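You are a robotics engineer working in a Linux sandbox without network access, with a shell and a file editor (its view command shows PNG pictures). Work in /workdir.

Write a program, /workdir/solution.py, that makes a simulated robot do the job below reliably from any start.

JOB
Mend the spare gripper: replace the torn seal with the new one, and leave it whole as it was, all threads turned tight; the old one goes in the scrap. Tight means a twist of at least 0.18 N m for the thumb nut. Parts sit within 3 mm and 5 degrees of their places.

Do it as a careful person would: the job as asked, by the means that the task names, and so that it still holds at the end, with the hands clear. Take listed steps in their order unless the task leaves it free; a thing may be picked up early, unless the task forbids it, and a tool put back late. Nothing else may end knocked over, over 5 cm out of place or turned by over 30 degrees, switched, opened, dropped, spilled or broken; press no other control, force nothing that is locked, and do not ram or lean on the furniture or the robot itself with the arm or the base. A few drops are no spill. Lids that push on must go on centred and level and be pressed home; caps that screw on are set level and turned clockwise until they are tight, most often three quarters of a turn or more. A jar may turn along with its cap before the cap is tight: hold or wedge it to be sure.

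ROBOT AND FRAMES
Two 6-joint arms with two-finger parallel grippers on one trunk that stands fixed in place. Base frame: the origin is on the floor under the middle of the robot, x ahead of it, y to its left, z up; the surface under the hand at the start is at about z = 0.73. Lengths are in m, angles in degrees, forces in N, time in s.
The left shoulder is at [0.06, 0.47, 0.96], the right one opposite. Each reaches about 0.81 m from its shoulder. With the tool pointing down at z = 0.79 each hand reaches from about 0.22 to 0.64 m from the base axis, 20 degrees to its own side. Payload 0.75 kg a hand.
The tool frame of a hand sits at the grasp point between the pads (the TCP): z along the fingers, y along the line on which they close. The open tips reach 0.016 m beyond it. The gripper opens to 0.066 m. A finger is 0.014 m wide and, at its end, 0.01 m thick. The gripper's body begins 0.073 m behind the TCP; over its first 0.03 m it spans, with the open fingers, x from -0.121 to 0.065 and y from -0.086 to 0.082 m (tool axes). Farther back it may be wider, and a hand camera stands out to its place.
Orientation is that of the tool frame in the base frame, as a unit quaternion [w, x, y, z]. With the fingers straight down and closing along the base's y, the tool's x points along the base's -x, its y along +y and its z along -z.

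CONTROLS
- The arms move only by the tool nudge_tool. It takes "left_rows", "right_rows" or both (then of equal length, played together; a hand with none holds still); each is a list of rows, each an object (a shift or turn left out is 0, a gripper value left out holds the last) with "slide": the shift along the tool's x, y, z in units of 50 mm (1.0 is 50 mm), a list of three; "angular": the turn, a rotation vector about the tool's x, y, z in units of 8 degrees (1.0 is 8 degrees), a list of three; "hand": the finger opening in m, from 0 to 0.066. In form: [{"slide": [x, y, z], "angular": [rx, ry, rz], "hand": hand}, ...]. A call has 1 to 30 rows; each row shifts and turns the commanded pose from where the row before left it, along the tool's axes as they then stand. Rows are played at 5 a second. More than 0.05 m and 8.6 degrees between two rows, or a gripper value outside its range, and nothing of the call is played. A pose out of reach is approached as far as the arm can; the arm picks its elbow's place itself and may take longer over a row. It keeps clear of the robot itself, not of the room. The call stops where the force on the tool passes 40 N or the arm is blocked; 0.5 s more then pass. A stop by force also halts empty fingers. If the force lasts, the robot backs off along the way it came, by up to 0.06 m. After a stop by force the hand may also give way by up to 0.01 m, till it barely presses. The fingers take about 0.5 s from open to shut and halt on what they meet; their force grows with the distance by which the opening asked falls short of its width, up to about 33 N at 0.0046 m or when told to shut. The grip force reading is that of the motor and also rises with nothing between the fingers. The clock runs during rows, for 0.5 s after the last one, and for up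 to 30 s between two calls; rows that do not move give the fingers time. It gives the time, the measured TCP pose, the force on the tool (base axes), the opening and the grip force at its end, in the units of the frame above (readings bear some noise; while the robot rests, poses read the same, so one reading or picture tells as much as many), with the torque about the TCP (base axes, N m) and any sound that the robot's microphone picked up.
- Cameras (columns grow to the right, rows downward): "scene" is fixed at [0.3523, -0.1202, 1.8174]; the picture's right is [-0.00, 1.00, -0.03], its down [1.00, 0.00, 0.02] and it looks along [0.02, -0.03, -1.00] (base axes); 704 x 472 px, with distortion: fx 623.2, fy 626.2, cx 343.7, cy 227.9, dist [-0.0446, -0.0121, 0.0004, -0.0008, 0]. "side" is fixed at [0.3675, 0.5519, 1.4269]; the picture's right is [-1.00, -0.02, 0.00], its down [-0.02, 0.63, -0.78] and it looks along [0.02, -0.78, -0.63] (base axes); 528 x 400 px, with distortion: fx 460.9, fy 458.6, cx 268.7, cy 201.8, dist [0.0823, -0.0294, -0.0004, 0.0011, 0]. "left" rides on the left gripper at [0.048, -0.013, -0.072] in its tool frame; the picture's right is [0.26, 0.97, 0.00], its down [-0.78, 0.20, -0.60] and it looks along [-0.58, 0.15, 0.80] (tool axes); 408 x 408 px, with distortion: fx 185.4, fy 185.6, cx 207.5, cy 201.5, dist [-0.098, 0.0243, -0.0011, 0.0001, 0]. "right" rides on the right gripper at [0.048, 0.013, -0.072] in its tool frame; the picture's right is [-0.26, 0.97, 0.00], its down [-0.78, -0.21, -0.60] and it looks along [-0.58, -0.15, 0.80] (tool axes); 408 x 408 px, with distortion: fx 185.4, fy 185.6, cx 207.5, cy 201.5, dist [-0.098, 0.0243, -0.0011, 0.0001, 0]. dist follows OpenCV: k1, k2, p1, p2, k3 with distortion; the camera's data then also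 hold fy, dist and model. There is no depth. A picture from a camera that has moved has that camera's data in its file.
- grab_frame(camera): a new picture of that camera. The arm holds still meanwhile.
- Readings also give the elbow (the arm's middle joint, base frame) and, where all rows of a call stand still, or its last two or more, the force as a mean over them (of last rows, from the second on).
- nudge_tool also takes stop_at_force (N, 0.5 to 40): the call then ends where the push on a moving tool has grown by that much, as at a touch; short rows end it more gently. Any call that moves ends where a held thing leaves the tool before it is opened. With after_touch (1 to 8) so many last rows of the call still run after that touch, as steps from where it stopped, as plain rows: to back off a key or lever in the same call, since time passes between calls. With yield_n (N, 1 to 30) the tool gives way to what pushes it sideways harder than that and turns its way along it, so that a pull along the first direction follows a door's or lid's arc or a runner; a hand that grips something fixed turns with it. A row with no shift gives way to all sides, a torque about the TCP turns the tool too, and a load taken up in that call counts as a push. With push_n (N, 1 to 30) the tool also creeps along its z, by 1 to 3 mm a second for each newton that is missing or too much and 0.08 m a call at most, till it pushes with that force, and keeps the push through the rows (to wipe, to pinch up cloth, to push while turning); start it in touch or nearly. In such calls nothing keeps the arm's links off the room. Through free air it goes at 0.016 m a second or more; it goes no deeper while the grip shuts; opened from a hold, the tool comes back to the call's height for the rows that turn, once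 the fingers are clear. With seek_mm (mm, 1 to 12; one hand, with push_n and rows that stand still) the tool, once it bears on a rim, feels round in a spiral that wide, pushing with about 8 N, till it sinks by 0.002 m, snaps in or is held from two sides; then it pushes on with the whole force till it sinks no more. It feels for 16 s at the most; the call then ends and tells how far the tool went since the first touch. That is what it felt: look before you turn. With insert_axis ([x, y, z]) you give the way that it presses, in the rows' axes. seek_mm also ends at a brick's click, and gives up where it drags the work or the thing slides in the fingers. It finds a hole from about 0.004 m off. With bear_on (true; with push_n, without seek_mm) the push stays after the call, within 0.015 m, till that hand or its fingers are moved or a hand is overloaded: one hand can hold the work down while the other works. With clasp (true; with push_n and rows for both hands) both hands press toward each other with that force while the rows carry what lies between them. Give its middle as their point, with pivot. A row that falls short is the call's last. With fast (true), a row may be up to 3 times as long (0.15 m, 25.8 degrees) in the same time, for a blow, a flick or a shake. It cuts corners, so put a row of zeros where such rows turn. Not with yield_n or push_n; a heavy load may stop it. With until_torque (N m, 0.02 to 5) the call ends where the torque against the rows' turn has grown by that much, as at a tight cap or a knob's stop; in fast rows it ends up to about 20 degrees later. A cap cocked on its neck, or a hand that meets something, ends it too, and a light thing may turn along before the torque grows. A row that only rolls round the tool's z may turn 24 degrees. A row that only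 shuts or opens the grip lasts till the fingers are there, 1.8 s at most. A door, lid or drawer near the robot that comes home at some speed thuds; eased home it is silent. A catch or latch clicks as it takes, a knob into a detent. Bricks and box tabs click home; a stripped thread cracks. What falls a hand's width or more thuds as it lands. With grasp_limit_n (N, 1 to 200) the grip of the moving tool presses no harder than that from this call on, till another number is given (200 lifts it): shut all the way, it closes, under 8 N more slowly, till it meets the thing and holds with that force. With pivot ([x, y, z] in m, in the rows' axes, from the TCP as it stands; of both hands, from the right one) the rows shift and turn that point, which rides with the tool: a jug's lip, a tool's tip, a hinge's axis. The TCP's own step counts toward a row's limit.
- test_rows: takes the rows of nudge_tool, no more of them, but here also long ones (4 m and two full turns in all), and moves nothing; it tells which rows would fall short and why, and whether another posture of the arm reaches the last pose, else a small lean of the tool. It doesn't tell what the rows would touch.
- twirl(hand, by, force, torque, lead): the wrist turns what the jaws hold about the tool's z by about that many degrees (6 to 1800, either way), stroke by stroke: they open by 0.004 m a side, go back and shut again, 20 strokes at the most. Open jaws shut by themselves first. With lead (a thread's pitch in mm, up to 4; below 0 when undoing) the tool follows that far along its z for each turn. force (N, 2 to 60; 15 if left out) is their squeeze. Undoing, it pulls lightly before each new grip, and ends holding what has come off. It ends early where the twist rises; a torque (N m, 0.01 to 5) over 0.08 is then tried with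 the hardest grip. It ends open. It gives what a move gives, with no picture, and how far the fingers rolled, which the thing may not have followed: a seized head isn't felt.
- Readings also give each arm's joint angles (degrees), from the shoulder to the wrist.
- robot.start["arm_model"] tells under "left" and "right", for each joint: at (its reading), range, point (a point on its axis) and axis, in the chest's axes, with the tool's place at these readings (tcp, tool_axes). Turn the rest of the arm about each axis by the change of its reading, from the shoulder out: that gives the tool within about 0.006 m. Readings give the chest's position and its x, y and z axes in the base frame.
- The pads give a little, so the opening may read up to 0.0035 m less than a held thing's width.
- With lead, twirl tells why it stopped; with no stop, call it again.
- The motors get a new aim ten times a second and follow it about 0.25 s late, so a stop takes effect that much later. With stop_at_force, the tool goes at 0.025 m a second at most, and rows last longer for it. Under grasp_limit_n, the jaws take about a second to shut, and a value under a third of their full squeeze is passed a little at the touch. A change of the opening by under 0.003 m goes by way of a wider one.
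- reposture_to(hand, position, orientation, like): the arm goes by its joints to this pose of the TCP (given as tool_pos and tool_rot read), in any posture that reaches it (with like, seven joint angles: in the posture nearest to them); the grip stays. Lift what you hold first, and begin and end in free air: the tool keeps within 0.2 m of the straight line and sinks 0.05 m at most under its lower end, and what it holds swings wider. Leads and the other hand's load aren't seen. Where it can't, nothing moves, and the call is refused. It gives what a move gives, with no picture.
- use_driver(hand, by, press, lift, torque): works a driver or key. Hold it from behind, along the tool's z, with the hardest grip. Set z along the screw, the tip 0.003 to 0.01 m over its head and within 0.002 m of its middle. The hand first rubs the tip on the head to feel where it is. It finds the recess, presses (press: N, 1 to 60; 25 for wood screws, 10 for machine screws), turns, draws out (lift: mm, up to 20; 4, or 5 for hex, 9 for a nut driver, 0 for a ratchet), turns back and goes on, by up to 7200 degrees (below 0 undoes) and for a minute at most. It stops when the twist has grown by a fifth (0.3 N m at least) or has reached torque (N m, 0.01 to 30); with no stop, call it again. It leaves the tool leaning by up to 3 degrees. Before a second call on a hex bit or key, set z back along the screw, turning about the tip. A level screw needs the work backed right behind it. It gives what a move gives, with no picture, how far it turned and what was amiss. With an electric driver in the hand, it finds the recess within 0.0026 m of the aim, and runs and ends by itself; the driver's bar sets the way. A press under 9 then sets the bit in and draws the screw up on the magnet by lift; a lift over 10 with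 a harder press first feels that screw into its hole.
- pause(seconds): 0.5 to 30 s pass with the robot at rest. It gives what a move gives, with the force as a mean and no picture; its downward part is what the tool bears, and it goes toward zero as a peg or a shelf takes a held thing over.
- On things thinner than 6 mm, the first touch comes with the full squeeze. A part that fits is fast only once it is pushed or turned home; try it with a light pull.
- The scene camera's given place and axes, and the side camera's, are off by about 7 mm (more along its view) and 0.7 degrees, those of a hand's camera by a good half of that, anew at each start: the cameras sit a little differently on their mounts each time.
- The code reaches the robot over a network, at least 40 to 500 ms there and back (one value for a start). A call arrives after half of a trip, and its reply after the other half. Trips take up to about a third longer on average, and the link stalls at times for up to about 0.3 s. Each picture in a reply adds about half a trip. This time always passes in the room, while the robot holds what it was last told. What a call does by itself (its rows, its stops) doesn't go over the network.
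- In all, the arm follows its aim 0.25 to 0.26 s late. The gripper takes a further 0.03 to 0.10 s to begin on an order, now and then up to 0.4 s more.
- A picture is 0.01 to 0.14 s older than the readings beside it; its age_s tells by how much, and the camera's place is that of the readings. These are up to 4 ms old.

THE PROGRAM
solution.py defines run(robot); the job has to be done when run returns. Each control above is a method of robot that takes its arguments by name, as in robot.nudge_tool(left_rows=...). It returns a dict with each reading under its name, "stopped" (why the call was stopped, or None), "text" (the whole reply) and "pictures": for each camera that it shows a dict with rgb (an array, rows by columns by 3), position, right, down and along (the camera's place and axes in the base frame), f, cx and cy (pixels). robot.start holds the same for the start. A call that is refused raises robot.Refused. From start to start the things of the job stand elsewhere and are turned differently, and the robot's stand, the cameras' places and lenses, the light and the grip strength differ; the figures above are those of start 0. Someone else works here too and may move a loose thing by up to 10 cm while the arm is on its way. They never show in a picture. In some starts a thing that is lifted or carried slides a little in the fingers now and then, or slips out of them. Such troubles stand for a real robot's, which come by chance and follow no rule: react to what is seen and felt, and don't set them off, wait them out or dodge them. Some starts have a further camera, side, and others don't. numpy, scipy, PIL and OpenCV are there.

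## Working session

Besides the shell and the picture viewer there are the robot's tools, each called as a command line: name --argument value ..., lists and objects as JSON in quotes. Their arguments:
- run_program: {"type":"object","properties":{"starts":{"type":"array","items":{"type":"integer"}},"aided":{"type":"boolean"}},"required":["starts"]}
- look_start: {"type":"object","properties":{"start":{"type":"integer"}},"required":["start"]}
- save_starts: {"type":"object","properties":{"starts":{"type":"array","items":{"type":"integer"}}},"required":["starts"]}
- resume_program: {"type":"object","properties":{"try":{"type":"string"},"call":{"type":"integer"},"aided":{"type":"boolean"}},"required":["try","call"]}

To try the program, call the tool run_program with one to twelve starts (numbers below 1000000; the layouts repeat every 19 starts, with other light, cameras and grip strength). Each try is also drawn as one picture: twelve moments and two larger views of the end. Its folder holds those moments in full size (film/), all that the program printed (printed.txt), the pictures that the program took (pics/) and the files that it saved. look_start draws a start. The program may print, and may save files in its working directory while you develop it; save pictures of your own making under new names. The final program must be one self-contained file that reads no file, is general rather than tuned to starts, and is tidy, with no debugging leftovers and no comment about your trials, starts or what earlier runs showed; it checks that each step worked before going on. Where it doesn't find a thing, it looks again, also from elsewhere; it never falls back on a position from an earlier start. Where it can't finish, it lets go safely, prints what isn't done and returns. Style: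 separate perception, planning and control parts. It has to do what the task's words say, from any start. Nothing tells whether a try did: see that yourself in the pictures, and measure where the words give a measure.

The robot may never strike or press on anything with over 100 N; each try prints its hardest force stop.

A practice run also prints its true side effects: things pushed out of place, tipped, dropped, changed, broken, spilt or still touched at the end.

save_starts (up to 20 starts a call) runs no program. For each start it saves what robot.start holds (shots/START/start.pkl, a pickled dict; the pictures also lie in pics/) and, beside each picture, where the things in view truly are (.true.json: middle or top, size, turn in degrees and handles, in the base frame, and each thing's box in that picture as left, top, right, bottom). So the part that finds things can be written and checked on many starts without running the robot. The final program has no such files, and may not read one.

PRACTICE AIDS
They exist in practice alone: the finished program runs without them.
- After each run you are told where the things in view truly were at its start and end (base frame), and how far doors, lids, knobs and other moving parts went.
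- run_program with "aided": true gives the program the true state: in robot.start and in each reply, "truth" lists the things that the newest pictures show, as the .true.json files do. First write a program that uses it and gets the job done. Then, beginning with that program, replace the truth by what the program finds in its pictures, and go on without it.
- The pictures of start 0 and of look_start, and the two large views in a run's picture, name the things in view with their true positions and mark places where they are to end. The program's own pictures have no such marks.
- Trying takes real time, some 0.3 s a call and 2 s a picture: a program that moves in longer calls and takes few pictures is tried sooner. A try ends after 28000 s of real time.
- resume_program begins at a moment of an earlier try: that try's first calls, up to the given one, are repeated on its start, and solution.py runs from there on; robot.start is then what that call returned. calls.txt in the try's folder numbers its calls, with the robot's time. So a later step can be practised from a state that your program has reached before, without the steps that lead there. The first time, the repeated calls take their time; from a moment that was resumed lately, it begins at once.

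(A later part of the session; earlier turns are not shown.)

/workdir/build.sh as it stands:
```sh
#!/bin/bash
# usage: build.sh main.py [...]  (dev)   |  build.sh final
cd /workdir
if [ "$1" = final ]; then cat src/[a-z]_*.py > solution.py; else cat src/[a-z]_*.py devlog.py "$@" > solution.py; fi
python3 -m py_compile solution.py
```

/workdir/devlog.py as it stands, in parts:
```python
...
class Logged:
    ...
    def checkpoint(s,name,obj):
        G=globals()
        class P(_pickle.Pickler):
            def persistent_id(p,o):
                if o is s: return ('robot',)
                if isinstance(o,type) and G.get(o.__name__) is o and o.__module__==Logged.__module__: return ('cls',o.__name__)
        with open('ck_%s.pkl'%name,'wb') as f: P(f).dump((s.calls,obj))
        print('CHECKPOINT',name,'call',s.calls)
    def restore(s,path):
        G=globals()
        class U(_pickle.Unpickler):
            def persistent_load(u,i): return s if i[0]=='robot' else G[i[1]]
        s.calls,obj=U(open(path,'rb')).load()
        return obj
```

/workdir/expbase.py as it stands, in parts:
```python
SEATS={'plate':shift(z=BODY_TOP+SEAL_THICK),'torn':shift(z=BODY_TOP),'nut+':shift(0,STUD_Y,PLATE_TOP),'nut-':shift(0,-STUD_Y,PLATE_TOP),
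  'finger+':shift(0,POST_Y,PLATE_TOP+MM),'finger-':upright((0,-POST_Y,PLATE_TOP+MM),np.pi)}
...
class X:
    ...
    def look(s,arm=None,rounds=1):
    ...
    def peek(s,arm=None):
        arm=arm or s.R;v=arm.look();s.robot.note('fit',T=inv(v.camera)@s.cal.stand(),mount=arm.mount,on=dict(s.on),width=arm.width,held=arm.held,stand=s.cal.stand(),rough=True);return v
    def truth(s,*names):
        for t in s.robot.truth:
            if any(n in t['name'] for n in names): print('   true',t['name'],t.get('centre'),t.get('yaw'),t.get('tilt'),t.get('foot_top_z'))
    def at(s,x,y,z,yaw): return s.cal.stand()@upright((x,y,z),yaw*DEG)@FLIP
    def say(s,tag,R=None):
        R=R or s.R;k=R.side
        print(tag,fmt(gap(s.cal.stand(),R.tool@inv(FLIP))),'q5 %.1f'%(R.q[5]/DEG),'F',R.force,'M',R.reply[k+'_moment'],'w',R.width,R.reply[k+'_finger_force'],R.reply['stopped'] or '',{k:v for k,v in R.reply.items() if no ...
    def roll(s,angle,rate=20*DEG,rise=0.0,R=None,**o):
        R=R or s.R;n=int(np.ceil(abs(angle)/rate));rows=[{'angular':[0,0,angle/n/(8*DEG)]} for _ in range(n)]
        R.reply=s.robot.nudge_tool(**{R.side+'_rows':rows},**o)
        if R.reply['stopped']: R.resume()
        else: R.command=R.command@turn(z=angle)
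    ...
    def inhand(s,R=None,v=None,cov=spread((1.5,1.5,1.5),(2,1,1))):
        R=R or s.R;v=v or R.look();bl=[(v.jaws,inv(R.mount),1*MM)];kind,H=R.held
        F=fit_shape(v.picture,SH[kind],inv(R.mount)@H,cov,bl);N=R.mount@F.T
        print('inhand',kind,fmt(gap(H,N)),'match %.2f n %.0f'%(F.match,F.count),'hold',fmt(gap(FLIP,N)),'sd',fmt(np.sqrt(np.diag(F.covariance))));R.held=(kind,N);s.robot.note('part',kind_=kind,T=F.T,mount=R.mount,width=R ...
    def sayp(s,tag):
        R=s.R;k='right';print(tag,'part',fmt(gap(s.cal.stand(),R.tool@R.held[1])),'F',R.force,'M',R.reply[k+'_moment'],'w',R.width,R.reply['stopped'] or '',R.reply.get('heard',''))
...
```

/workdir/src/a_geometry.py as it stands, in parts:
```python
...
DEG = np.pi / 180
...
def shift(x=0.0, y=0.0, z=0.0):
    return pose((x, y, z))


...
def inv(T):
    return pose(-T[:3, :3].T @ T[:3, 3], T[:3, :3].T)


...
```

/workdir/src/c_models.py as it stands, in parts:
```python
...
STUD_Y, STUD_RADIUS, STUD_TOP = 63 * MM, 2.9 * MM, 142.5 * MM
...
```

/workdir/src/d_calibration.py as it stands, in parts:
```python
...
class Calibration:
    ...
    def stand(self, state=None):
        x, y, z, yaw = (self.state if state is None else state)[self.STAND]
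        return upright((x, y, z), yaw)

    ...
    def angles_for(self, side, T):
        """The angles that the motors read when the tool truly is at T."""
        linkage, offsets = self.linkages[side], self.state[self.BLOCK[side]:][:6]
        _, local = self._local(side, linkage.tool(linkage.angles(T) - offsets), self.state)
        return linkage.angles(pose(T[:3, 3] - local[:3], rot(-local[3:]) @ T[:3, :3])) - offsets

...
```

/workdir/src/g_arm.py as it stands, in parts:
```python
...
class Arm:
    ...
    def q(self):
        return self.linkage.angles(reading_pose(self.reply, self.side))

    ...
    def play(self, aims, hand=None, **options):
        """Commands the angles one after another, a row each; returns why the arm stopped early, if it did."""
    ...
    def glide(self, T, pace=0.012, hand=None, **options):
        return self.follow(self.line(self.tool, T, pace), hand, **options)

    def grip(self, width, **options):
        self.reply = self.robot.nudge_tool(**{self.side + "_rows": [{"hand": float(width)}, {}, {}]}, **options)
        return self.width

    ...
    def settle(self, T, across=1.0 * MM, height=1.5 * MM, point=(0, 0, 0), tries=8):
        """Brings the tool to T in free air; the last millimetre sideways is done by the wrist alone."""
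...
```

```bash
cd /workdir; cat runs/010*/printed.txt | sed 's/ sd \[.*//' | cut -c1-250
```

```text
look 209 [   0.3   -0.2   -0.4 |   0.0  -0.1  -0.1] match 0.95 n 453
at plate [   0.1    0.2  137.3 |   0.1  -0.2  90.1] q5 -42.2 F [ 0.5  0.5 -0.7] M [0.02, -0.03, -0.03] w 0.0662 0.0  {'time': 353.7}
shut [   0.2    0.1  137.3 |   0.1  -0.2  90.1] q5 -42.2 F [1.9 1.9 0.4] M [0.0, -0.03, 0.0] w 0.0551 33.3  {'time': 355.1}
inhand plate [   0.2    0.6    0.3 |   0.1  -0.3   0.2] match 0.79 n 299 hold [   0.5    0.0  -15.0 |  -0.2  -0.1 -89.9]
lift [  -0.3   -1.2  197.1 |  -0.0   0.5  90.1] q5 -42.2 F [-1.6 -0.4 -3.2] M [0.02, -0.05, 0.0] w 0.0551 32.7  {'time': 359.2}
inhand plate [  -0.1    0.0    0.2 |  -0.3  -0.2  -0.1] match 0.90 n 297 hold [   0.5    0.2  -14.8 |  -0.6  -0.0 -90.1]
   true cover plate [0.413, -0.131, 0.916] -90.0 1 [0.911, 0.921]
   true torn seal [0.414, -0.13, 0.847] -90.0 0 [0.842, 0.852]
inhand plate [   0.2   -0.2   -0.4 |   0.6  -0.7   0.1] match 0.77 n 298 hold [   0.3   -0.0  -15.2 |  -0.8  -1.1 -90.0]
inhand plate [   0.0    0.1    0.1 |  -0.2   1.1  -0.1] match 0.97 n 300 hold [   0.4   -0.0  -15.1 |  -0.1   0.0 -90.0]
moved [ -80.3 -383.2   26.7 |   0.7   0.0  -0.5] q5 -6.4 F [ 0.6 -0.1 -2.6] M [0.01, 0.08, -0.05] w 0.0551 33.6  {'time': 370.6}
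inhand plate [   0.0   -0.1   -6.2 |  -0.2  -0.1  -0.1] match 1.00 n 303 hold [   0.4   -0.0  -21.3 |  -0.2   0.1 -90.1]
moved [ -80.4 -384.3   28.3 |   1.0  -0.1  -0.3] q5 -7.4 F [ 0.4 -0.5 -3.4] M [0.09, 0.11, -0.05] w 0.0551 33.4  {'time': 374.8}
inhand plate [   0.0   -0.0   -0.0 |   0.0   0.0  -0.0] match 0.99 n 303 hold [   0.3   -0.0  -21.3 |  -0.2   0.1 -90.1]
moved [ -79.8 -383.6   29.6 |   1.0   0.0  -0.2] q5 -7.5 F [-0.7  1.2 -3.4] M [-0.07, -0.09, 0.07] w 0.0551 33.0  {'time': 379.0}
inhand plate [  -0.0   -0.0    0.0 |   0.0   0.0   0.0] match 1.00 n 303 hold [   0.3   -0.0  -21.3 |  -0.2   0.1 -90.1]
moved [ -79.7 -384.5   28.2 |   0.7   0.0  -0.4] q5 -6.6 F [-0.4 -0.5 -3. ] M [-0.01, -0.09, -0.09] w 0.0551 33.5  {'time': 383.2}
inhand plate [   0.0   -0.0    0.0 |  -0.0  -0.0  -0.0] match 1.00 n 303 hold [   0.3   -0.0  -21.3 |  -0.2   0.1 -90.1]
down [ -77.1 -383.6   16.7 |   0.9  -0.6  -0.5] q5 -7.2 F [-2.6  1.2 13.6] M [-0.31, 0.1, 0.0] w 0.0552 32.4  {'time': 385.3}
   true cover plate [0.337, -0.515, 0.734] 179.0 0 [0.73, 0.739]
locate plate [   1.0   -2.9   -1.1 |  -0.0   0.0   0.7] match 1.00 n 334 [ 339.91 -514.09  728.92]
at 0.019 [ -77.5 -382.4   17.8 |  -0.1  -0.1  -0.8] q5 -3.7 F [-1.4 -0.5 -2.4] M [-0.03, -0.11, -0.04] w 0.0659 0.0  {'time': 397.6}
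shut [ -77.6 -381.9   17.9 |   0.1  -0.0  -0.5] q5 -4.2 F [-1.2 -0.6  0.5] M [0.03, -0.13, -0.04] w 0.0553 33.5  {'time': 399.1}
inhand plate [   1.6    0.2   -0.2 |   0.0   0.1   0.2] match 1.00 n 303 hold [   0.5   -0.0  -19.0 |  -0.0   0.1  90.0]
moved [ -78.5 -387.7   29.1 |   0.1  -0.1   0.2] q5 -6.3 F [-0.8  0.3 -2.7] M [-0.05, -0.13, 0.0] w 0.0553 33.2  {'time': 403.2}
inhand plate [   0.0    0.0    0.1 |  -0.0  -0.3   0.0] match 0.99 n 303 hold [   0.5    0.0  -18.9 |   0.2  -0.1  90.0]
moved [ -79.2 -388.9   29.9 |   0.2   0.0   0.0] q5 -6.6 F [-1.1 -0.2 -2.4] M [-0.07, -0.09, 0.02] w 0.0553 32.9  {'time': 407.4}
inhand plate [   0.0    0.0    0.0 |   0.0  -0.0  -0.0] match 0.99 n 303 hold [   0.4    0.0  -18.9 |   0.2  -0.1  90.0]
moved [ -78.1 -387.8   29.3 |  -0.1   0.0  -0.3] q5 -5.1 F [-1.2  1.1 -2.7] M [-0.02, -0.11, -0.04] w 0.0553 33.1  {'time': 411.5}
inhand plate [   0.0    0.0    0.0 |  -0.0  -0.0   0.0] match 0.99 n 303 hold [   0.4    0.0  -18.9 |   0.2  -0.2  90.0]
moved [ -77.6 -388.7   30.0 |   0.0  -0.1   0.0] q5 -6.0 F [ 2.6  0.3 -4. ] M [-0.04, 0.11, 0.07] w 0.0553 33.0  {'time': 415.8}
inhand plate [   0.0    0.0    0.0 |   0.0  -0.0  -0.0] match 0.99 n 303 hold [   0.4    0.0  -18.9 |   0.3  -0.2  90.0]
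down [ -75.6 -388.5   17.5 |   0.0  -0.6  -0.1] q5 -6.1 F [0.  0.2 2.1] M [-0.05, 0.24, 0.01] w 0.0557 33.1  {'time': 417.9}
   true cover plate [0.339, -0.52, 0.734] 180.0 0 [0.73, 0.739]
locate plate [   1.1   -3.4   -1.3 |  -0.0  -0.1   0.2] match 1.00 n 335 [ 342.41 -518.95  728.74]
at 0.017 [ -73.9 -386.8   16.1 |   0.3  -0.2   0.3] q5 -6.6 F [ 1.1  0.1 -1.3] M [0.0, 0.12, 0.07] w 0.0659 0.1  {'time': 430.2}
shut [ -73.9 -387.3   16.2 |   0.2  -0.2   0.1] q5 -6.1 F [-0.4  0.2 -0.3] M [-0.08, -0.08, 0.03] w 0.0555 32.9  {'time': 431.6}
inhand plate [   1.2    0.3    0.0 |  -0.0   0.0  -0.0] match 0.99 n 298 hold [  -0.9   -0.0  -17.3 |   0.0   0.3  89.7]
moved [ -77.6 -388.8   30.6 |  -0.1   0.0  -0.1] q5 -5.5 F [ 3.8 -1.3 -4.4] M [0.04, 0.14, 0.01] w 0.0555 33.0  {'time': 435.8}
inhand plate [   0.0    0.0    0.1 |  -0.0  -0.3   0.0] match 0.97 n 298 hold [  -1.0    0.0  -17.2 |   0.3   0.0  89.7]
moved [ -79.3 -389.1   29.1 |   0.0   0.3  -0.2] q5 -5.8 F [-0.3  0.7 -3.2] M [-0.04, -0.1, -0.04] w 0.0555 33.2  {'time': 439.9}
inhand plate [   0.0    0.0    0.0 |   0.0  -0.1   0.0] match 0.98 n 298 hold [  -1.0    0.0  -17.2 |   0.3  -0.0  89.7]
moved [ -79.0 -387.3   28.2 |   0.3   0.1   0.0] q5 -6.3 F [ 0.4  0.7 -4.5] M [-0.08, -0.1, 0.04] w 0.0555 33.2  {'time': 444.1}
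inhand plate [   0.0    0.0    0.0 |   0.0  -0.0   0.0] match 0.99 n 298 hold [  -1.0    0.0  -17.2 |   0.3  -0.0  89.7]
moved [ -78.2 -388.0   30.1 |  -0.1  -0.1  -0.2] q5 -5.3 F [-0.2  0.9 -3.3] M [0.01, -0.09, -0.06] w 0.0555 32.6  {'time': 448.2}
inhand plate [  -0.0    0.0    0.0 |  -0.0   0.0  -0.0] match 0.97 n 298 hold [  -1.0    0.0  -17.2 |   0.3  -0.0  89.7]
down [ -78.3 -387.8   15.8 |   0.3  -0.2   0.2] q5 -6.9 F [-5.   1.7  9.1] M [-0.32, -0.25, 0.05] w 0.0555 33.0  {'time': 450.6}
   true cover plate [0.335, -0.519, 0.734] 180.0 0 [0.73, 0.739]
locate plate [   0.8   -2.8   -1.1 |  -0.0   0.1   0.2] match 0.99 n 329 [ 337.81 -518.25  728.86]
at 0.015 [ -78.8 -387.1   14.5 |   0.2  -0.1   0.5] q5 -6.7 F [-1.6 -0.2  7.6] M [0.3, -0.06, 0.17] w 0.0658 0.0  {'time': 462.9}
shut [ -78.9 -386.7   14.6 |   0.1  -0.1   0.5] q5 -6.3 F [-3.7  2.1  2.7] M [0.12, -0.28, 0.06] w 0.0554 33.9  {'time': 464.3}
inhand plate [   1.0    0.0   -0.1 |  -0.0   0.2   0.0] match 1.00 n 299 hold [  -0.3   -0.0  -15.7 |  -0.2   0.3  89.4]
moved [ -79.0 -389.7   27.0 |   0.0   0.6  -0.2] q5 -5.7 F [-1.2  0.2 -3.5] M [-0.02, -0.14, -0.03] w 0.0554 33.3  {'time': 468.4}
inhand plate [   0.0    0.0    0.1 |  -0.0  -0.3   0.0] match 0.97 n 299 hold [  -0.3   -0.0  -15.7 |   0.1   0.0  89.4]
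moved [ -78.2 -389.6   27.9 |   0.0   0.6  -0.6] q5 -5.3 F [ 1.2  0.3 -3.8] M [0.0, -0.02, 0.0] w 0.0554 33.1  {'time': 472.6}
inhand plate [   0.0    0.0    0.0 |   0.0  -0.0   0.0] match 0.97 n 299 hold [  -0.3   -0.0  -15.6 |   0.1   0.0  89.4]
moved [ -78.8 -389.2   26.9 |   0.0   0.6  -0.3] q5 -5.5 F [-1.4  0.7 -1.8] M [0.03, -0.12, -0.07] w 0.0554 32.9  {'time': 476.7}
inhand plate [  -0.0    0.0    0.0 |   0.0  -0.0   0.0] match 0.97 n 299 hold [  -0.3   -0.0  -15.6 |   0.1   0.0  89.4]
moved [ -83.6 -389.5   27.6 |   0.2   0.7   0.7] q5 -7.1 F [ 3.3  0.2 -4.7] M [0.0, -0.15, -0.05] w 0.0001 26.1 stopped in row 16 (right hand): the held thing left the tool; the commanded pose is now the measured one {'time': 480.8}
   true cover plate [0.317, -0.524, 0.734] -177.0 0 [0.73, 0.739]
locate plate [   0.8   -3.7   -1.1 |   0.1  -0.1   0.8] match 1.00 n 300 [ 320.7  -522.99  728.89]
at 0.012 [ -96.3 -393.4   14.8 |  -0.0  -0.0   3.6] q5 -11.1 F [-1.7  1.1  8.2] M [0.39, -0.07, 0.06] w 0.066 0.1  {'time': 493.6}
shut [ -95.8 -392.2   14.6 |   0.1  -0.1   3.7] q5 -11.5 F [0.2 0.2 8.4] M [-0.25, 0.32, 0.1] w 0.0553 32.6  {'time': 495.0}
inhand plate [   0.1    0.1   -0.3 |   0.0  -0.0   0.0] match 0.99 n 298 hold [  -0.5   -0.0  -15.9 |   0.1   0.2  89.7]
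moved [ -76.6 -390.1   30.8 |  -0.0   0.2  -0.1] q5 -5.9 F [ 1.9  0.6 -3.9] M [-0.02, 0.14, 0.02] w 0.0553 33.0  {'time': 499.2}
inhand plate [   0.0    0.0    0.1 |  -0.0  -0.4   0.0] match 0.97 n 298 hold [  -0.5    0.0  -15.8 |   0.3  -0.1  89.7]
moved [ -79.5 -390.4   30.1 |   0.0   0.5  -0.3] q5 -5.7 F [-1.2 -0.2 -3.5] M [-0.05, -0.12, 0.05] w 0.0553 33.2  {'time': 503.4}
inhand plate [   0.0    0.0    0.0 |   0.0  -0.1   0.0] match 0.96 n 298 hold [  -0.5    0.0  -15.8 |   0.4  -0.2  89.7]
moved [ -77.9 -390.6   30.2 |  -0.1   0.2  -0.4] q5 -5.5 F [-1.3 -0.3 -1.6] M [0.02, -0.03, -0.03] w 0.0553 32.6  {'time': 507.7}
inhand plate [  -0.0    0.0   -0.0 |  -0.0   0.0   0.0] match 0.98 n 298 hold [  -0.6    0.0  -15.8 |   0.4  -0.1  89.7]
moved [ -80.6 -389.8   29.8 |   0.0   0.6   0.0] q5 -6.0 F [-2.   1.  -3.2] M [-0.02, -0.09, 0.0] w 0.0553 33.4  {'time': 511.8}
inhand plate [   0.0    0.0    0.0 |  -0.0   0.0   0.0] match 0.97 n 298 hold [  -0.6    0.0  -15.8 |   0.4  -0.1  89.7]
down [ -79.0 -390.5   15.1 |  -0.0   0.3  -0.0] q5 -6.0 F [ 0.6  0.3 -0.8] M [0.08, 0.01, 0.0] w 0.0553 33.2  {'time': 514.1}
   true cover plate [0.334, -0.522, 0.734] 180.0 0 [0.73, 0.739]
```

```bash
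cd /workdir
cat > exp3.py <<'E'
def main(robot):
    s=robot.restore('/workdir/runs/007_start0/ck_s8.pkl');R,at=s.R,s.at
    R.glide(at(0,-STUD_Y,.156,-90),.004);R.settle(at(0,-STUD_Y,.156,-90));R.grip(0);s.say('shut')
    R.held=('nut',inv(R.tool)@s.cal.stand()@shift(z=.006)@SEATS['nut-']);del s.on['nut-'];s.inhand()
    def aim(z,dx=0,dy=0): return s.cal.stand()@shift(dx,dy-STUD_Y,z)@inv(R.held[1])
    for dx,dy in ((0,0),(.001,0),(0,.0015),(-.002,0),(0,-.0025),(.003,0),(0,0)):
        R.glide(aim(.148),.003);v=s.look();s.inhand(v=v);ok=R.settle(aim(.1455,dx,dy),across=.0005,point=R.held[1][:3,3],tries=5);s.sayp('above %s %s %s'%(dx,dy,ok))
        R.glide(aim(.134,dx,dy),.002);s.sayp('   down')
    robot.checkpoint('nuton',s)
    total=0
    for k in range(12):
        R.grip(.035);s.roll(-(R.q[5]+135*DEG));R.grip(0)
        R.play([R.angles_for(shift(z=-.003)@R.tool)]);s.say('pressed')
        if total<5.2*360:
            s.roll(270*DEG,until_torque=.1);total+=270;s.say('rolled %d'%total);s.peek();s.truth('nut')
        else:
            for j in range(27):
                s.roll(10*DEG);total+=10;s.say('rolled %d'%total)
                if abs(R.reply['right_moment'][2])>.12: s.peek();s.truth('nut')
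                if abs(R.reply['right_moment'][2])>.2: robot.checkpoint('snug',s);break
            else: continue
            break
    for j in range(12):
        s.roll(3*DEG);s.say('more');s.peek();s.truth('nut')
E
./build.sh expbase.py exp3.py
```

```text
(no output)
```

resume_program --try "runs/007_start0" --call 126 --aided true

```text
start 0: the program ran to its end; ended at 354 s after 136 calls; force stops 1, the hardest at 45 N; side effects: gr cover is still touched; gr nut1 is still touched; picture: runs/011_start0/film.png
truly, at the start (base frame, m): seal middle [0.376, 0.017, 0.749], turned -83.0 degrees; cover plate middle [0.414, -0.13, 0.856], turned -90.0 degrees; thumb nut middle [0.414, -0.067, 0.869], turned -90.0 degrees; gripper finger middle [0.414, -0.107, 0.901], turned -90.0 degrees; thumb nut middle [0.414, -0.193, 0.869], turned -90.0 degrees; gripper finger middle [0.414, -0.153, 0.901], turned 90.0 degrees; torn seal middle [0.414, -0.13, 0.847], turned -90.0 degrees; scrap top [0.504, -0.4, 0.733], turned -90.0 degrees; seal block middle [0.376, 0.017, 0.737], turned -83.0 degrees
truly, at the end (base frame, m): seal middle [0.376, 0.017, 0.749], turned -83.0 degrees; cover plate middle [0.414, -0.13, 0.856], turned -90.0 degrees; thumb nut middle [0.414, -0.067, 0.869], turned -90.0 degrees; gripper finger middle [0.315, -0.327, 0.769], turned 180.0 degrees; thumb nut middle [0.414, -0.193, 0.874], turned 93.0 degrees; gripper finger middle [0.316, -0.417, 0.769], turned 179.0 degrees; torn seal middle [0.414, -0.13, 0.847], turned -90.0 degrees; scrap top [0.504, -0.4, 0.733], turned -90.0 degrees; seal block middle [0.376, 0.017, 0.737], turned -83.0 degrees; scrap tray middle [0.504, -0.4, 0.745], turned -90.0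 degrees; garnish board middle [0.349, 0.445, 0.803], turned 0.0 degrees; leaflet middle [0.675, -0.026, 0.863], turned -104.0 degrees; garnish board middle [0.349, 0.49, 0.803], turned 0.0 degrees; garnish board middle [0.349, 0.535, 0.803], turned 0.0 degrees; board block middle [0.349, 0.49, 0.743], turned -90.0 degrees; beaker middle [0.514, 0.445, 0.771], turned 90.0 degrees
ut [0.414, -0.067, 0.869] -90.0 0 [0.861, 0.877]
   true thumb nut [0.414, -0.193, 0.874] 116.0 0 [0.866, 0.882]
more [   0.4  -62.8  146.9 |  -0.1   1.4 114.6] q5 -72.1 F [-6.2 -3.7 16.4] M [0.45, -0.11, 0.29] w 0.0238 32.8  {'time': 346.7, 'stops so far': '1, the hardest at 45 N'}
   true thumb nut [0.414, -0.067, 0.869] -90.0 0 [0.861, 0.877]
   true thumb nut [0.414, -0.193, 0.874] 113.0 0 [0.866, 0.882]
more [   0.3  -62.8  146.9 |  -0.1   1.4 111.6] q5 -69.2 F [-4.5 -3.1 17.5] M [0.29, 0.02, 0.24] w 0.0238 32.2  {'time': 347.7, 'stops so far': '1, the hardest at 45 N'}
   true thumb nut [0.414, -0.067, 0.869] -90.0 0 [0.861, 0.877]
   true thumb nut [0.414, -0.193, 0.874] 111.0 0 [0.866, 0.882]
more [   0.3  -62.8  146.9 |  -0.3   1.4 108.6] q5 -66.0 F [-6.3 -4.9 18.6] M [0.32, -0.04, 0.25] w 0.0238 33.1  {'time': 348.7, 'stops so far': '1, the hardest at 45 N'}
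   true thumb nut [0.414, -0.067, 0.869] -90.0 0 [0.861, 0.877]
   true thumb nut [0.414, -0.193, 0.874] 108.0 0 [0.866, 0.882]
more [   0.3  -63.0  147.1 |  -0.3   1.3 105.8] q5 -63.2 F [-6.9 -5.2 17.3] M [0.34, -0.06, 0.28] w 0.0238 33.0  {'time': 349.7, 'stops so far': '1, the hardest at 45 N'}
   true thumb nut [0.414, -0.067, 0.869] -90.0 0 [0.861, 0.877]
   true thumb nut [0.414, -0.193, 0.874] 105.0 0 [0.866, 0.882]
more [   0.2  -63.0  147.1 |  -0.3   1.4 102.8] q5 -60.3 F [-7.4 -3.7 16.1] M [0.4, -0.15, 0.21] w 0.0238 32.4  {'time': 350.8, 'stops so far': '1, the hardest at 45 N'}
   true thumb nut [0.414, -0.067, 0.869] -90.0 0 [0.861, 0.877]
   true thumb nut [0.414, -0.193, 0.874] 102.0 0 [0.866, 0.882]
more [   0.2  -63.0  147.1 |  -0.4   1.4  99.7] q5 -57.1 F [-6.2 -4.1 15.9] M [0.38, -0.13, 0.27] w 0.0238 33.2  {'time': 351.8, 'stops so far': '1, the hardest at 45 N'}
   true thumb nut [0.414, -0.067, 0.869] -90.0 0 [0.861, 0.877]
   true thumb nut [0.414, -0.193, 0.874] 99.0 0 [0.866, 0.882]
more [   0.1  -63.0  147.1 |  -0.4   1.2  96.7] q5 -54.1 F [-7.  -4.4 16.4] M [0.42, -0.16, 0.26] w 0.0238 33.2  {'time': 352.8, 'stops so far': '1, the hardest at 45 N'}
   true thumb nut [0.414, -0.067, 0.869] -90.0 0 [0.861, 0.877]
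   true thumb nut [0.414, -0.193, 0.874] 95.0 0 [0.866, 0.882]
more [   0.0  -63.0  147.0 |  -0.4   1.4  93.7] q5 -51.1 F [-6.1 -3.9 15.3] M [0.39, -0.12, 0.24] w 0.0238 33.4  {'time': 353.9, 'stops so far': '1, the hardest at 45 N'}
   true thumb nut [0.414, -0.067, 0.869] -90.0 0 [0.861, 0.877]
   true thumb nut [0.414, -0.193, 0.874] 93.0 0 [0.866, 0.882]
```

```bash
cd /workdir; cat runs/011*/printed.txt | grep -v "0.414, -0.067" | sed "s/{'time': [0-9.]*}//" | cut -c1-200
```

```text
shut [  -0.1  -62.0  157.0 |   0.1   1.1 -90.0] q5 131.3 F [1.1 0.8 0.7] M [-0.08, 0.14, -0.02] w 0.0246 32.9  
inhand nut [  -0.1    1.3    0.4 |   0.5  -0.2  -0.0] match 0.97 n 40 hold [  -0.0    0.2  -19.6 |   0.5  -0.8  90.0] sd [   0.3    0.4    0.5 |   1.3   0.9   1.0]
look 133 [   0.2    0.0   -0.3 |   0.1   0.1   0.0] match 0.91 n 211
inhand nut [   0.0    0.1    0.1 |   0.4  -0.1  -0.0] match 0.97 n 40 hold [  -0.2    0.2  -19.5 |   1.0  -0.6  90.0] sd [   0.3    0.4    0.5 |   1.3   0.9   1.0]
above 0 0 False part [  -0.4  -63.1  144.9 |   0.1   0.2  -0.4] F [ 0.1  0.3 -1.1] M [-0.01, 0.05, 0.03] w 0.0246  
   down part [  -0.3  -62.0  137.5 |   0.4  -0.0  -0.4] F [-4.4 -2.3 -1.4] M [0.19, -0.29, -0.02] w 0.0246  
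look 141 [  -0.2    0.2    0.0 |   0.0   0.1   0.0] match 0.90 n 213
inhand nut [   0.0    0.1    0.0 |   0.6  -0.1  -0.0] match 1.00 n 40 hold [  -0.2    0.2  -19.5 |   1.5  -0.2  90.0] sd [   0.2    0.4    0.5 |   1.3   0.9   1.0]
above 0.001 0 True part [   1.1  -63.3  146.7 |  -0.1  -0.2  -0.3] F [-1.7 -2.3 -1.5] M [0.01, -0.14, 0.01] w 0.0246  
   down part [   3.1  -62.1  142.3 |   0.5  -0.5   0.2] F [-1.5 -0.7 10.1] M [-0.12, 0.11, 0.04] w 0.0246  
look 148 [   0.0    0.0   -0.0 |   0.0   0.1  -0.0] match 0.90 n 212
inhand nut [  -0.0    0.2    0.5 |   0.1   0.3  -0.0] match 1.00 n 40 hold [  -0.4    0.2  -18.9 |   1.3   0.0  90.0] sd [   0.2    0.4    0.5 |   1.3   0.9   1.0]
above 0 0.0015 False part [   0.1  -61.5  146.9 |  -0.1  -0.1  -0.1] F [-1.4 -2.1 -1.2] M [0.03, -0.1, 0.01] w 0.0246  
   down part [  -0.3  -60.7  137.2 |   0.1  -0.1  -0.0] F [-0.4 -0.9  2.2] M [-0.07, -0.03, 0.01] w 0.0241  
look 156 [   0.0   -0.3   -0.2 |   0.0   0.1  -0.0] match 0.90 n 201
inhand nut [   0.1   -0.8    0.2 |   0.7  -0.2  -0.0] match 1.00 n 38 hold [   0.4    0.3  -18.8 |   2.1   0.5  90.0] sd [   0.3    0.4    0.5 |   1.3   0.9   1.0]
above -0.002 0 False part [  -0.9  -63.4  141.7 |  -0.1   0.0  -0.1] F [ 15.9  11.6 -20.1] M [-0.04, -0.06, 0.03] w 0.0241  
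   down part [  -0.6  -63.4  141.5 |   0.0   0.0  -0.3] F [ 8.   4.6 -7.4] M [0.03, -0.17, -0.04] w 0.0241  
look 164 [  -0.4   -0.2   -0.1 |   0.0   0.1   0.0] match 0.88 n 199
inhand nut [  -0.9    2.4   -0.2 |  -0.1   0.0   0.0] match 0.26 n 38 hold [  -2.0   -0.6  -19.0 |   2.0   0.4  90.0] sd [   0.4    0.6    1.4 |   2.0   1.0   1.0]
above 0 -0.0025 False part [  -1.4  -63.5  146.8 |   0.1   0.0   0.2] F [ 10.   10.1 -17.6] M [0.0, -0.05, 0.02] w 0.0238  
   down part [  -0.9  -63.4  146.5 |   0.5  -0.3   0.1] F [2.8 4.6 3.7] M [-0.02, 0.03, 0.01] w 0.0238  
look 172 [   0.2    0.4   -0.0 |   0.0  -0.0   0.0] match 0.86 n 216
inhand nut [  -0.0   -0.0   -0.0 |   0.0   0.0  -0.0] match 0.00 n 12 hold [  -2.0   -0.6  -19.0 |   2.0   0.4  90.0] sd [   1.5    1.5    1.5 |   2.0   1.0   1.0]
above 0.003 0 False part [   3.6  -64.0  149.7 |   0.1  -0.3   0.1] F [-0.8 -1.   6.7] M [0.0, 0.1, -0.01] w 0.0  
   down part [   4.0  -63.8  149.5 |   0.6  -0.8   0.5] F [-7.7 -5.7 21.4] M [-0.05, 0.34, 0.07] w 0.0  
look 180 [   0.0    0.2    0.2 |   0.0   0.0   0.0] match 0.89 n 213
inhand nut [  -3.0    3.3   -0.1 |  -0.3  -0.2   0.0] match 0.86 n 14 hold [  -5.3   -3.6  -19.0 |   1.9   0.0  90.0] sd [   0.3    0.5    1.4 |   1.9   1.0   1.0]
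above 0 0 False part [   0.3  -60.8  149.6 |   0.4  -0.3   0.2] F [-5.4 -1.5 13.1] M [0.09, -0.18, 0.05] w 0.0  
   down part [   0.3  -60.7  149.8 |   0.5  -0.7   0.4] F [-3.4 -1.5  1.6] M [0.09, -0.09, -0.02] w 0.0 stopped in row 9 (right hand): the force on the tool passed its limit at 45 N (the readings are 
CHECKPOINT nuton call 186
pressed [   5.2  -66.3  168.8 |   0.5   1.1 176.4] q5 -134.8 F [-4.1 -1.  11.7] M [0.03, 0.08, 0.04] w 0.0 25.7  {'time': 281.8, 'stops so far': '1, the hardest at 45 N'}
rolled 270 [   1.7  -59.8  168.1 |  -0.3  -0.2 -92.7] q5 135.1 F [-4.2  0.1 11.3] M [0.23, -0.15, 0.04] w 0.0 26.4  {'time': 286.0, 'stops so far': '1, the hardest at 45 N'}
   true thumb nut [0.414, -0.193, 0.874] -103.0 0 [0.866, 0.882]
pressed [   2.8  -62.0  158.1 |   0.9   1.1 176.6] q5 -134.5 F [-0.7  0.5 17.6] M [-0.08, 0.28, 0.01] w 0.0236 33.4  {'time': 293.2, 'stops so far': '1, the hardest at 45 N'}
rolled 540 [  -0.1  -58.9  156.3 |  -0.8   0.2 -92.6] q5 134.9 F [-2.6  2.1 10.5] M [0.08, 0.19, -0.01] w 0.0236 33.1  {'time': 298.8, 'stops so far': '1, the hardest at 45 N'}
   true thumb nut [0.414, -0.193, 0.874] -165.0 0 [0.866, 0.882]
pressed [   3.3  -62.0  147.5 |   1.1   1.5 176.3] q5 -134.2 F [-4.4 -1.8 13.4] M [0.06, 0.22, -0.01] w 0.0242 32.8  {'time': 305.9, 'stops so far': '1, the hardest at 45 N'}
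rolled 810 [   2.4  -64.1  147.4 |   1.1   1.9 141.1] q5 -99.3 F [-2.9 -1.2  2.8] M [0.1, -0.59, -0.41] w 0.0242 33.4 stopped in row 3 (right hand): the torque grew by the amount asked; the commanded 
   true thumb nut [0.414, -0.193, 0.874] -75.0 0 [0.866, 0.882]
pressed [   3.5  -62.2  147.6 |   1.1   1.1 179.7] q5 -137.7 F [-1.8  1.1 15.2] M [-0.06, 0.04, 0.0] w 0.024 33.4  {'time': 312.1, 'stops so far': '1, the hardest at 45 N'}
rolled 1080 [   1.6  -65.2  147.4 |   0.4   1.9 122.5] q5 -80.4 F [-2.3 -1.   4.5] M [0.02, -0.6, -0.27] w 0.024 33.4 stopped in row 4 (right hand): the torque grew by the amount asked; the commanded 
   true thumb nut [0.414, -0.193, 0.874] -128.0 0 [0.866, 0.882]
pressed [   2.1  -61.9  147.4 |   1.0   1.3 178.8] q5 -136.5 F [-5.1 -2.3 15.8] M [-0.03, 0.09, 0.01] w 0.0242 32.7  {'time': 318.9, 'stops so far': '1, the hardest at 45 N'}
rolled 1350 [   1.7  -62.0  147.3 |   0.9   1.3 175.5] q5 -133.3 F [-0.6  0.3  3.8] M [-0.14, -0.02, -0.02] w 0.0242 33.3 stopped in row 2 (right hand): the torque grew by the amount asked; the comman
   true thumb nut [0.414, -0.193, 0.874] -115.0 0 [0.866, 0.882]
pressed [   1.8  -61.9  147.4 |   0.8   1.4 177.4] q5 -135.0 F [-1.7 -1.4 15. ] M [0.11, 0.22, 0.02] w 0.0243 32.3  {'time': 324.4, 'stops so far': '1, the hardest at 45 N'}
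rolled 1620 [   1.2  -63.1  147.2 |   0.6   1.7 147.6] q5 -105.3 F [-1.2  0.   0.9] M [0.02, -0.2, 0.02] w 0.0242 32.7 stopped in row 3 (right hand): the torque grew by the amount asked; the commanded
   true thumb nut [0.414, -0.193, 0.874] -141.0 0 [0.866, 0.882]
pressed [   1.3  -62.2  147.4 |   0.8   1.6 177.5] q5 -135.1 F [-2.4 -1.6 14.8] M [0.11, 0.1, 0.05] w 0.0243 33.3  {'time': 330.5, 'stops so far': '1, the hardest at 45 N'}
rolled 1890 [   0.5  -62.7  147.2 |   0.4   1.7 138.5] q5 -96.1 F [-2.6 -0.6  0.2] M [0.11, -0.43, -0.01] w 0.0239 33.0 stopped in row 4 (right hand): the torque grew by the amount asked; the commande
   true thumb nut [0.414, -0.193, 0.874] 176.0 0 [0.866, 0.882]
pressed [   0.7  -62.2  147.4 |   0.8   1.5 177.5] q5 -135.0 F [-4.2 -1.5 15.1] M [-0.01, 0.21, -0.08] w 0.0238 32.9  {'time': 336.9, 'stops so far': '1, the hardest at 45 N'}
rolled 1900 [   0.8  -62.2  147.3 |   0.5   1.7 168.4] q5 -125.8 F [-6.5 -4.3 16.7] M [0.29, -0.05, 0.04] w 0.0238 32.7  {'time': 337.7, 'stops so far': '1, the hardest at 45 N'}
rolled 1910 [   0.7  -62.5  147.1 |   0.5   1.5 157.9] q5 -115.5 F [-4.4 -1.8 16.1] M [0.16, 0.12, 0.05] w 0.0238 33.0  {'time': 338.7, 'stops so far': '1, the hardest at 45 N'}
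rolled 1920 [   0.8  -62.4  147.1 |   0.3   1.4 148.4] q5 -106.0 F [-6.4 -2.8 15. ] M [0.33, -0.05, 0.02] w 0.0238 33.2  {'time': 339.7, 'stops so far': '1, the hardest at 45 N'}
rolled 1930 [   0.7  -62.5  147.1 |   0.1   1.6 138.2] q5 -95.6 F [-3.5 -2.4 17.4] M [0.18, 0.16, 0.07] w 0.0238 32.7  {'time': 340.6, 'stops so far': '1, the hardest at 45 N'}
rolled 1940 [   0.6  -62.6  147.0 |   0.0   1.4 130.1] q5 -87.6 F [-7.2 -4.8 15.4] M [0.52, -0.17, 0.27] w 0.0238 33.4  {'time': 341.4, 'stops so far': '1, the hardest at 45 N'}
   true thumb nut [0.414, -0.193, 0.874] 129.0 0 [0.866, 0.882]
CHECKPOINT snug call 238
more [   0.6  -62.7  147.0 |   0.0   1.4 126.5] q5 -84.0 F [-5.8 -2.9 17. ] M [0.38, -0.03, 0.25] w 0.0238 33.0  {'time': 342.4, 'stops so far': '1, the hardest at 45 N'}
   true thumb nut [0.414, -0.193, 0.874] 125.0 0 [0.866, 0.882]
more [   0.5  -62.7  147.0 |  -0.0   1.4 123.2] q5 -80.7 F [-5.8 -4.9 16.1] M [0.49, -0.11, 0.24] w 0.0238 33.0  {'time': 343.6, 'stops so far': '1, the hardest at 45 N'}
   true thumb nut [0.414, -0.193, 0.874] 122.0 0 [0.866, 0.882]
more [   0.5  -62.7  146.9 |  -0.1   1.4 120.6] q5 -78.1 F [-4.4 -2.2 16.7] M [0.35, 0.08, 0.22] w 0.0238 33.0  {'time': 344.7, 'stops so far': '1, the hardest at 45 N'}
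   true thumb nut [0.414, -0.193, 0.874] 119.0 0 [0.866, 0.882]
more [   0.4  -62.7  147.0 |  -0.2   1.4 117.7] q5 -75.1 F [-3.9 -3.1 16.5] M [0.39, 0.0, 0.27] w 0.0238 33.0  {'time': 345.7, 'stops so far': '1, the hardest at 45 N'}
   true thumb nut [0.414, -0.193, 0.874] 116.0 0 [0.866, 0.882]
more [   0.4  -62.8  146.9 |  -0.1   1.4 114.6] q5 -72.1 F [-6.2 -3.7 16.4] M [0.45, -0.11, 0.29] w 0.0238 32.8  {'time': 346.7, 'stops so far': '1, the hardest at 45 N'}
   true thumb nut [0.414, -0.193, 0.874] 113.0 0 [0.866, 0.882]
more [   0.3  -62.8  146.9 |  -0.1   1.4 111.6] q5 -69.2 F [-4.5 -3.1 17.5] M [0.29, 0.02, 0.24] w 0.0238 32.2  {'time': 347.7, 'stops so far': '1, the hardest at 45 N'}
   true thumb nut [0.414, -0.193, 0.874] 111.0 0 [0.866, 0.882]
more [   0.3  -62.8  146.9 |  -0.3   1.4 108.6] q5 -66.0 F [-6.3 -4.9 18.6] M [0.32, -0.04, 0.25] w 0.0238 33.1  {'time': 348.7, 'stops so far': '1, the hardest at 45 N'}
   true thumb nut [0.414, -0.193, 0.874] 108.0 0 [0.866, 0.882]
more [   0.3  -63.0  147.1 |  -0.3   1.3 105.8] q5 -63.2 F [-6.9 -5.2 17.3] M [0.34, -0.06, 0.28] w 0.0238 33.0  {'time': 349.7, 'stops so far': '1, the hardest at 45 N'}
   true thumb nut [0.414, -0.193, 0.874] 105.0 0 [0.866, 0.882]
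more [   0.2  -63.0  147.1 |  -0.3   1.4 102.8] q5 -60.3 F [-7.4 -3.7 16.1] M [0.4, -0.15, 0.21] w 0.0238 32.4  {'time': 350.8, 'stops so far': '1, the hardest at 45 N'}
   true thumb nut [0.414, -0.193, 0.874] 102.0 0 [0.866, 0.882]
more [   0.2  -63.0  147.1 |  -0.4   1.4  99.7] q5 -57.1 F [-6.2 -4.1 15.9] M [0.38, -0.13, 0.27] w 0.0238 33.2  {'time': 351.8, 'stops so far': '1, the hardest at 45 N'}
   true thumb nut [0.414, -0.193, 0.874] 99.0 0 [0.866, 0.882]
more [   0.1  -63.0  147.1 |  -0.4   1.2  96.7] q5 -54.1 F [-7.  -4.4 16.4] M [0.42, -0.16, 0.26] w 0.0238 33.2  {'time': 352.8, 'stops so far': '1, the hardest at 45 N'}
   true thumb nut [0.414, -0.193, 0.874] 95.0 0 [0.866, 0.882]
more [   0.0  -63.0  147.0 |  -0.4   1.4  93.7] q5 -51.1 F [-6.1 -3.9 15.3] M [0.39, -0.12, 0.24] w 0.0238 33.4  {'time': 353.9, 'stops so far': '1, the hardest at 45 N'}
   true thumb nut [0.414, -0.193, 0.874] 93.0 0 [0.866, 0.882]
```

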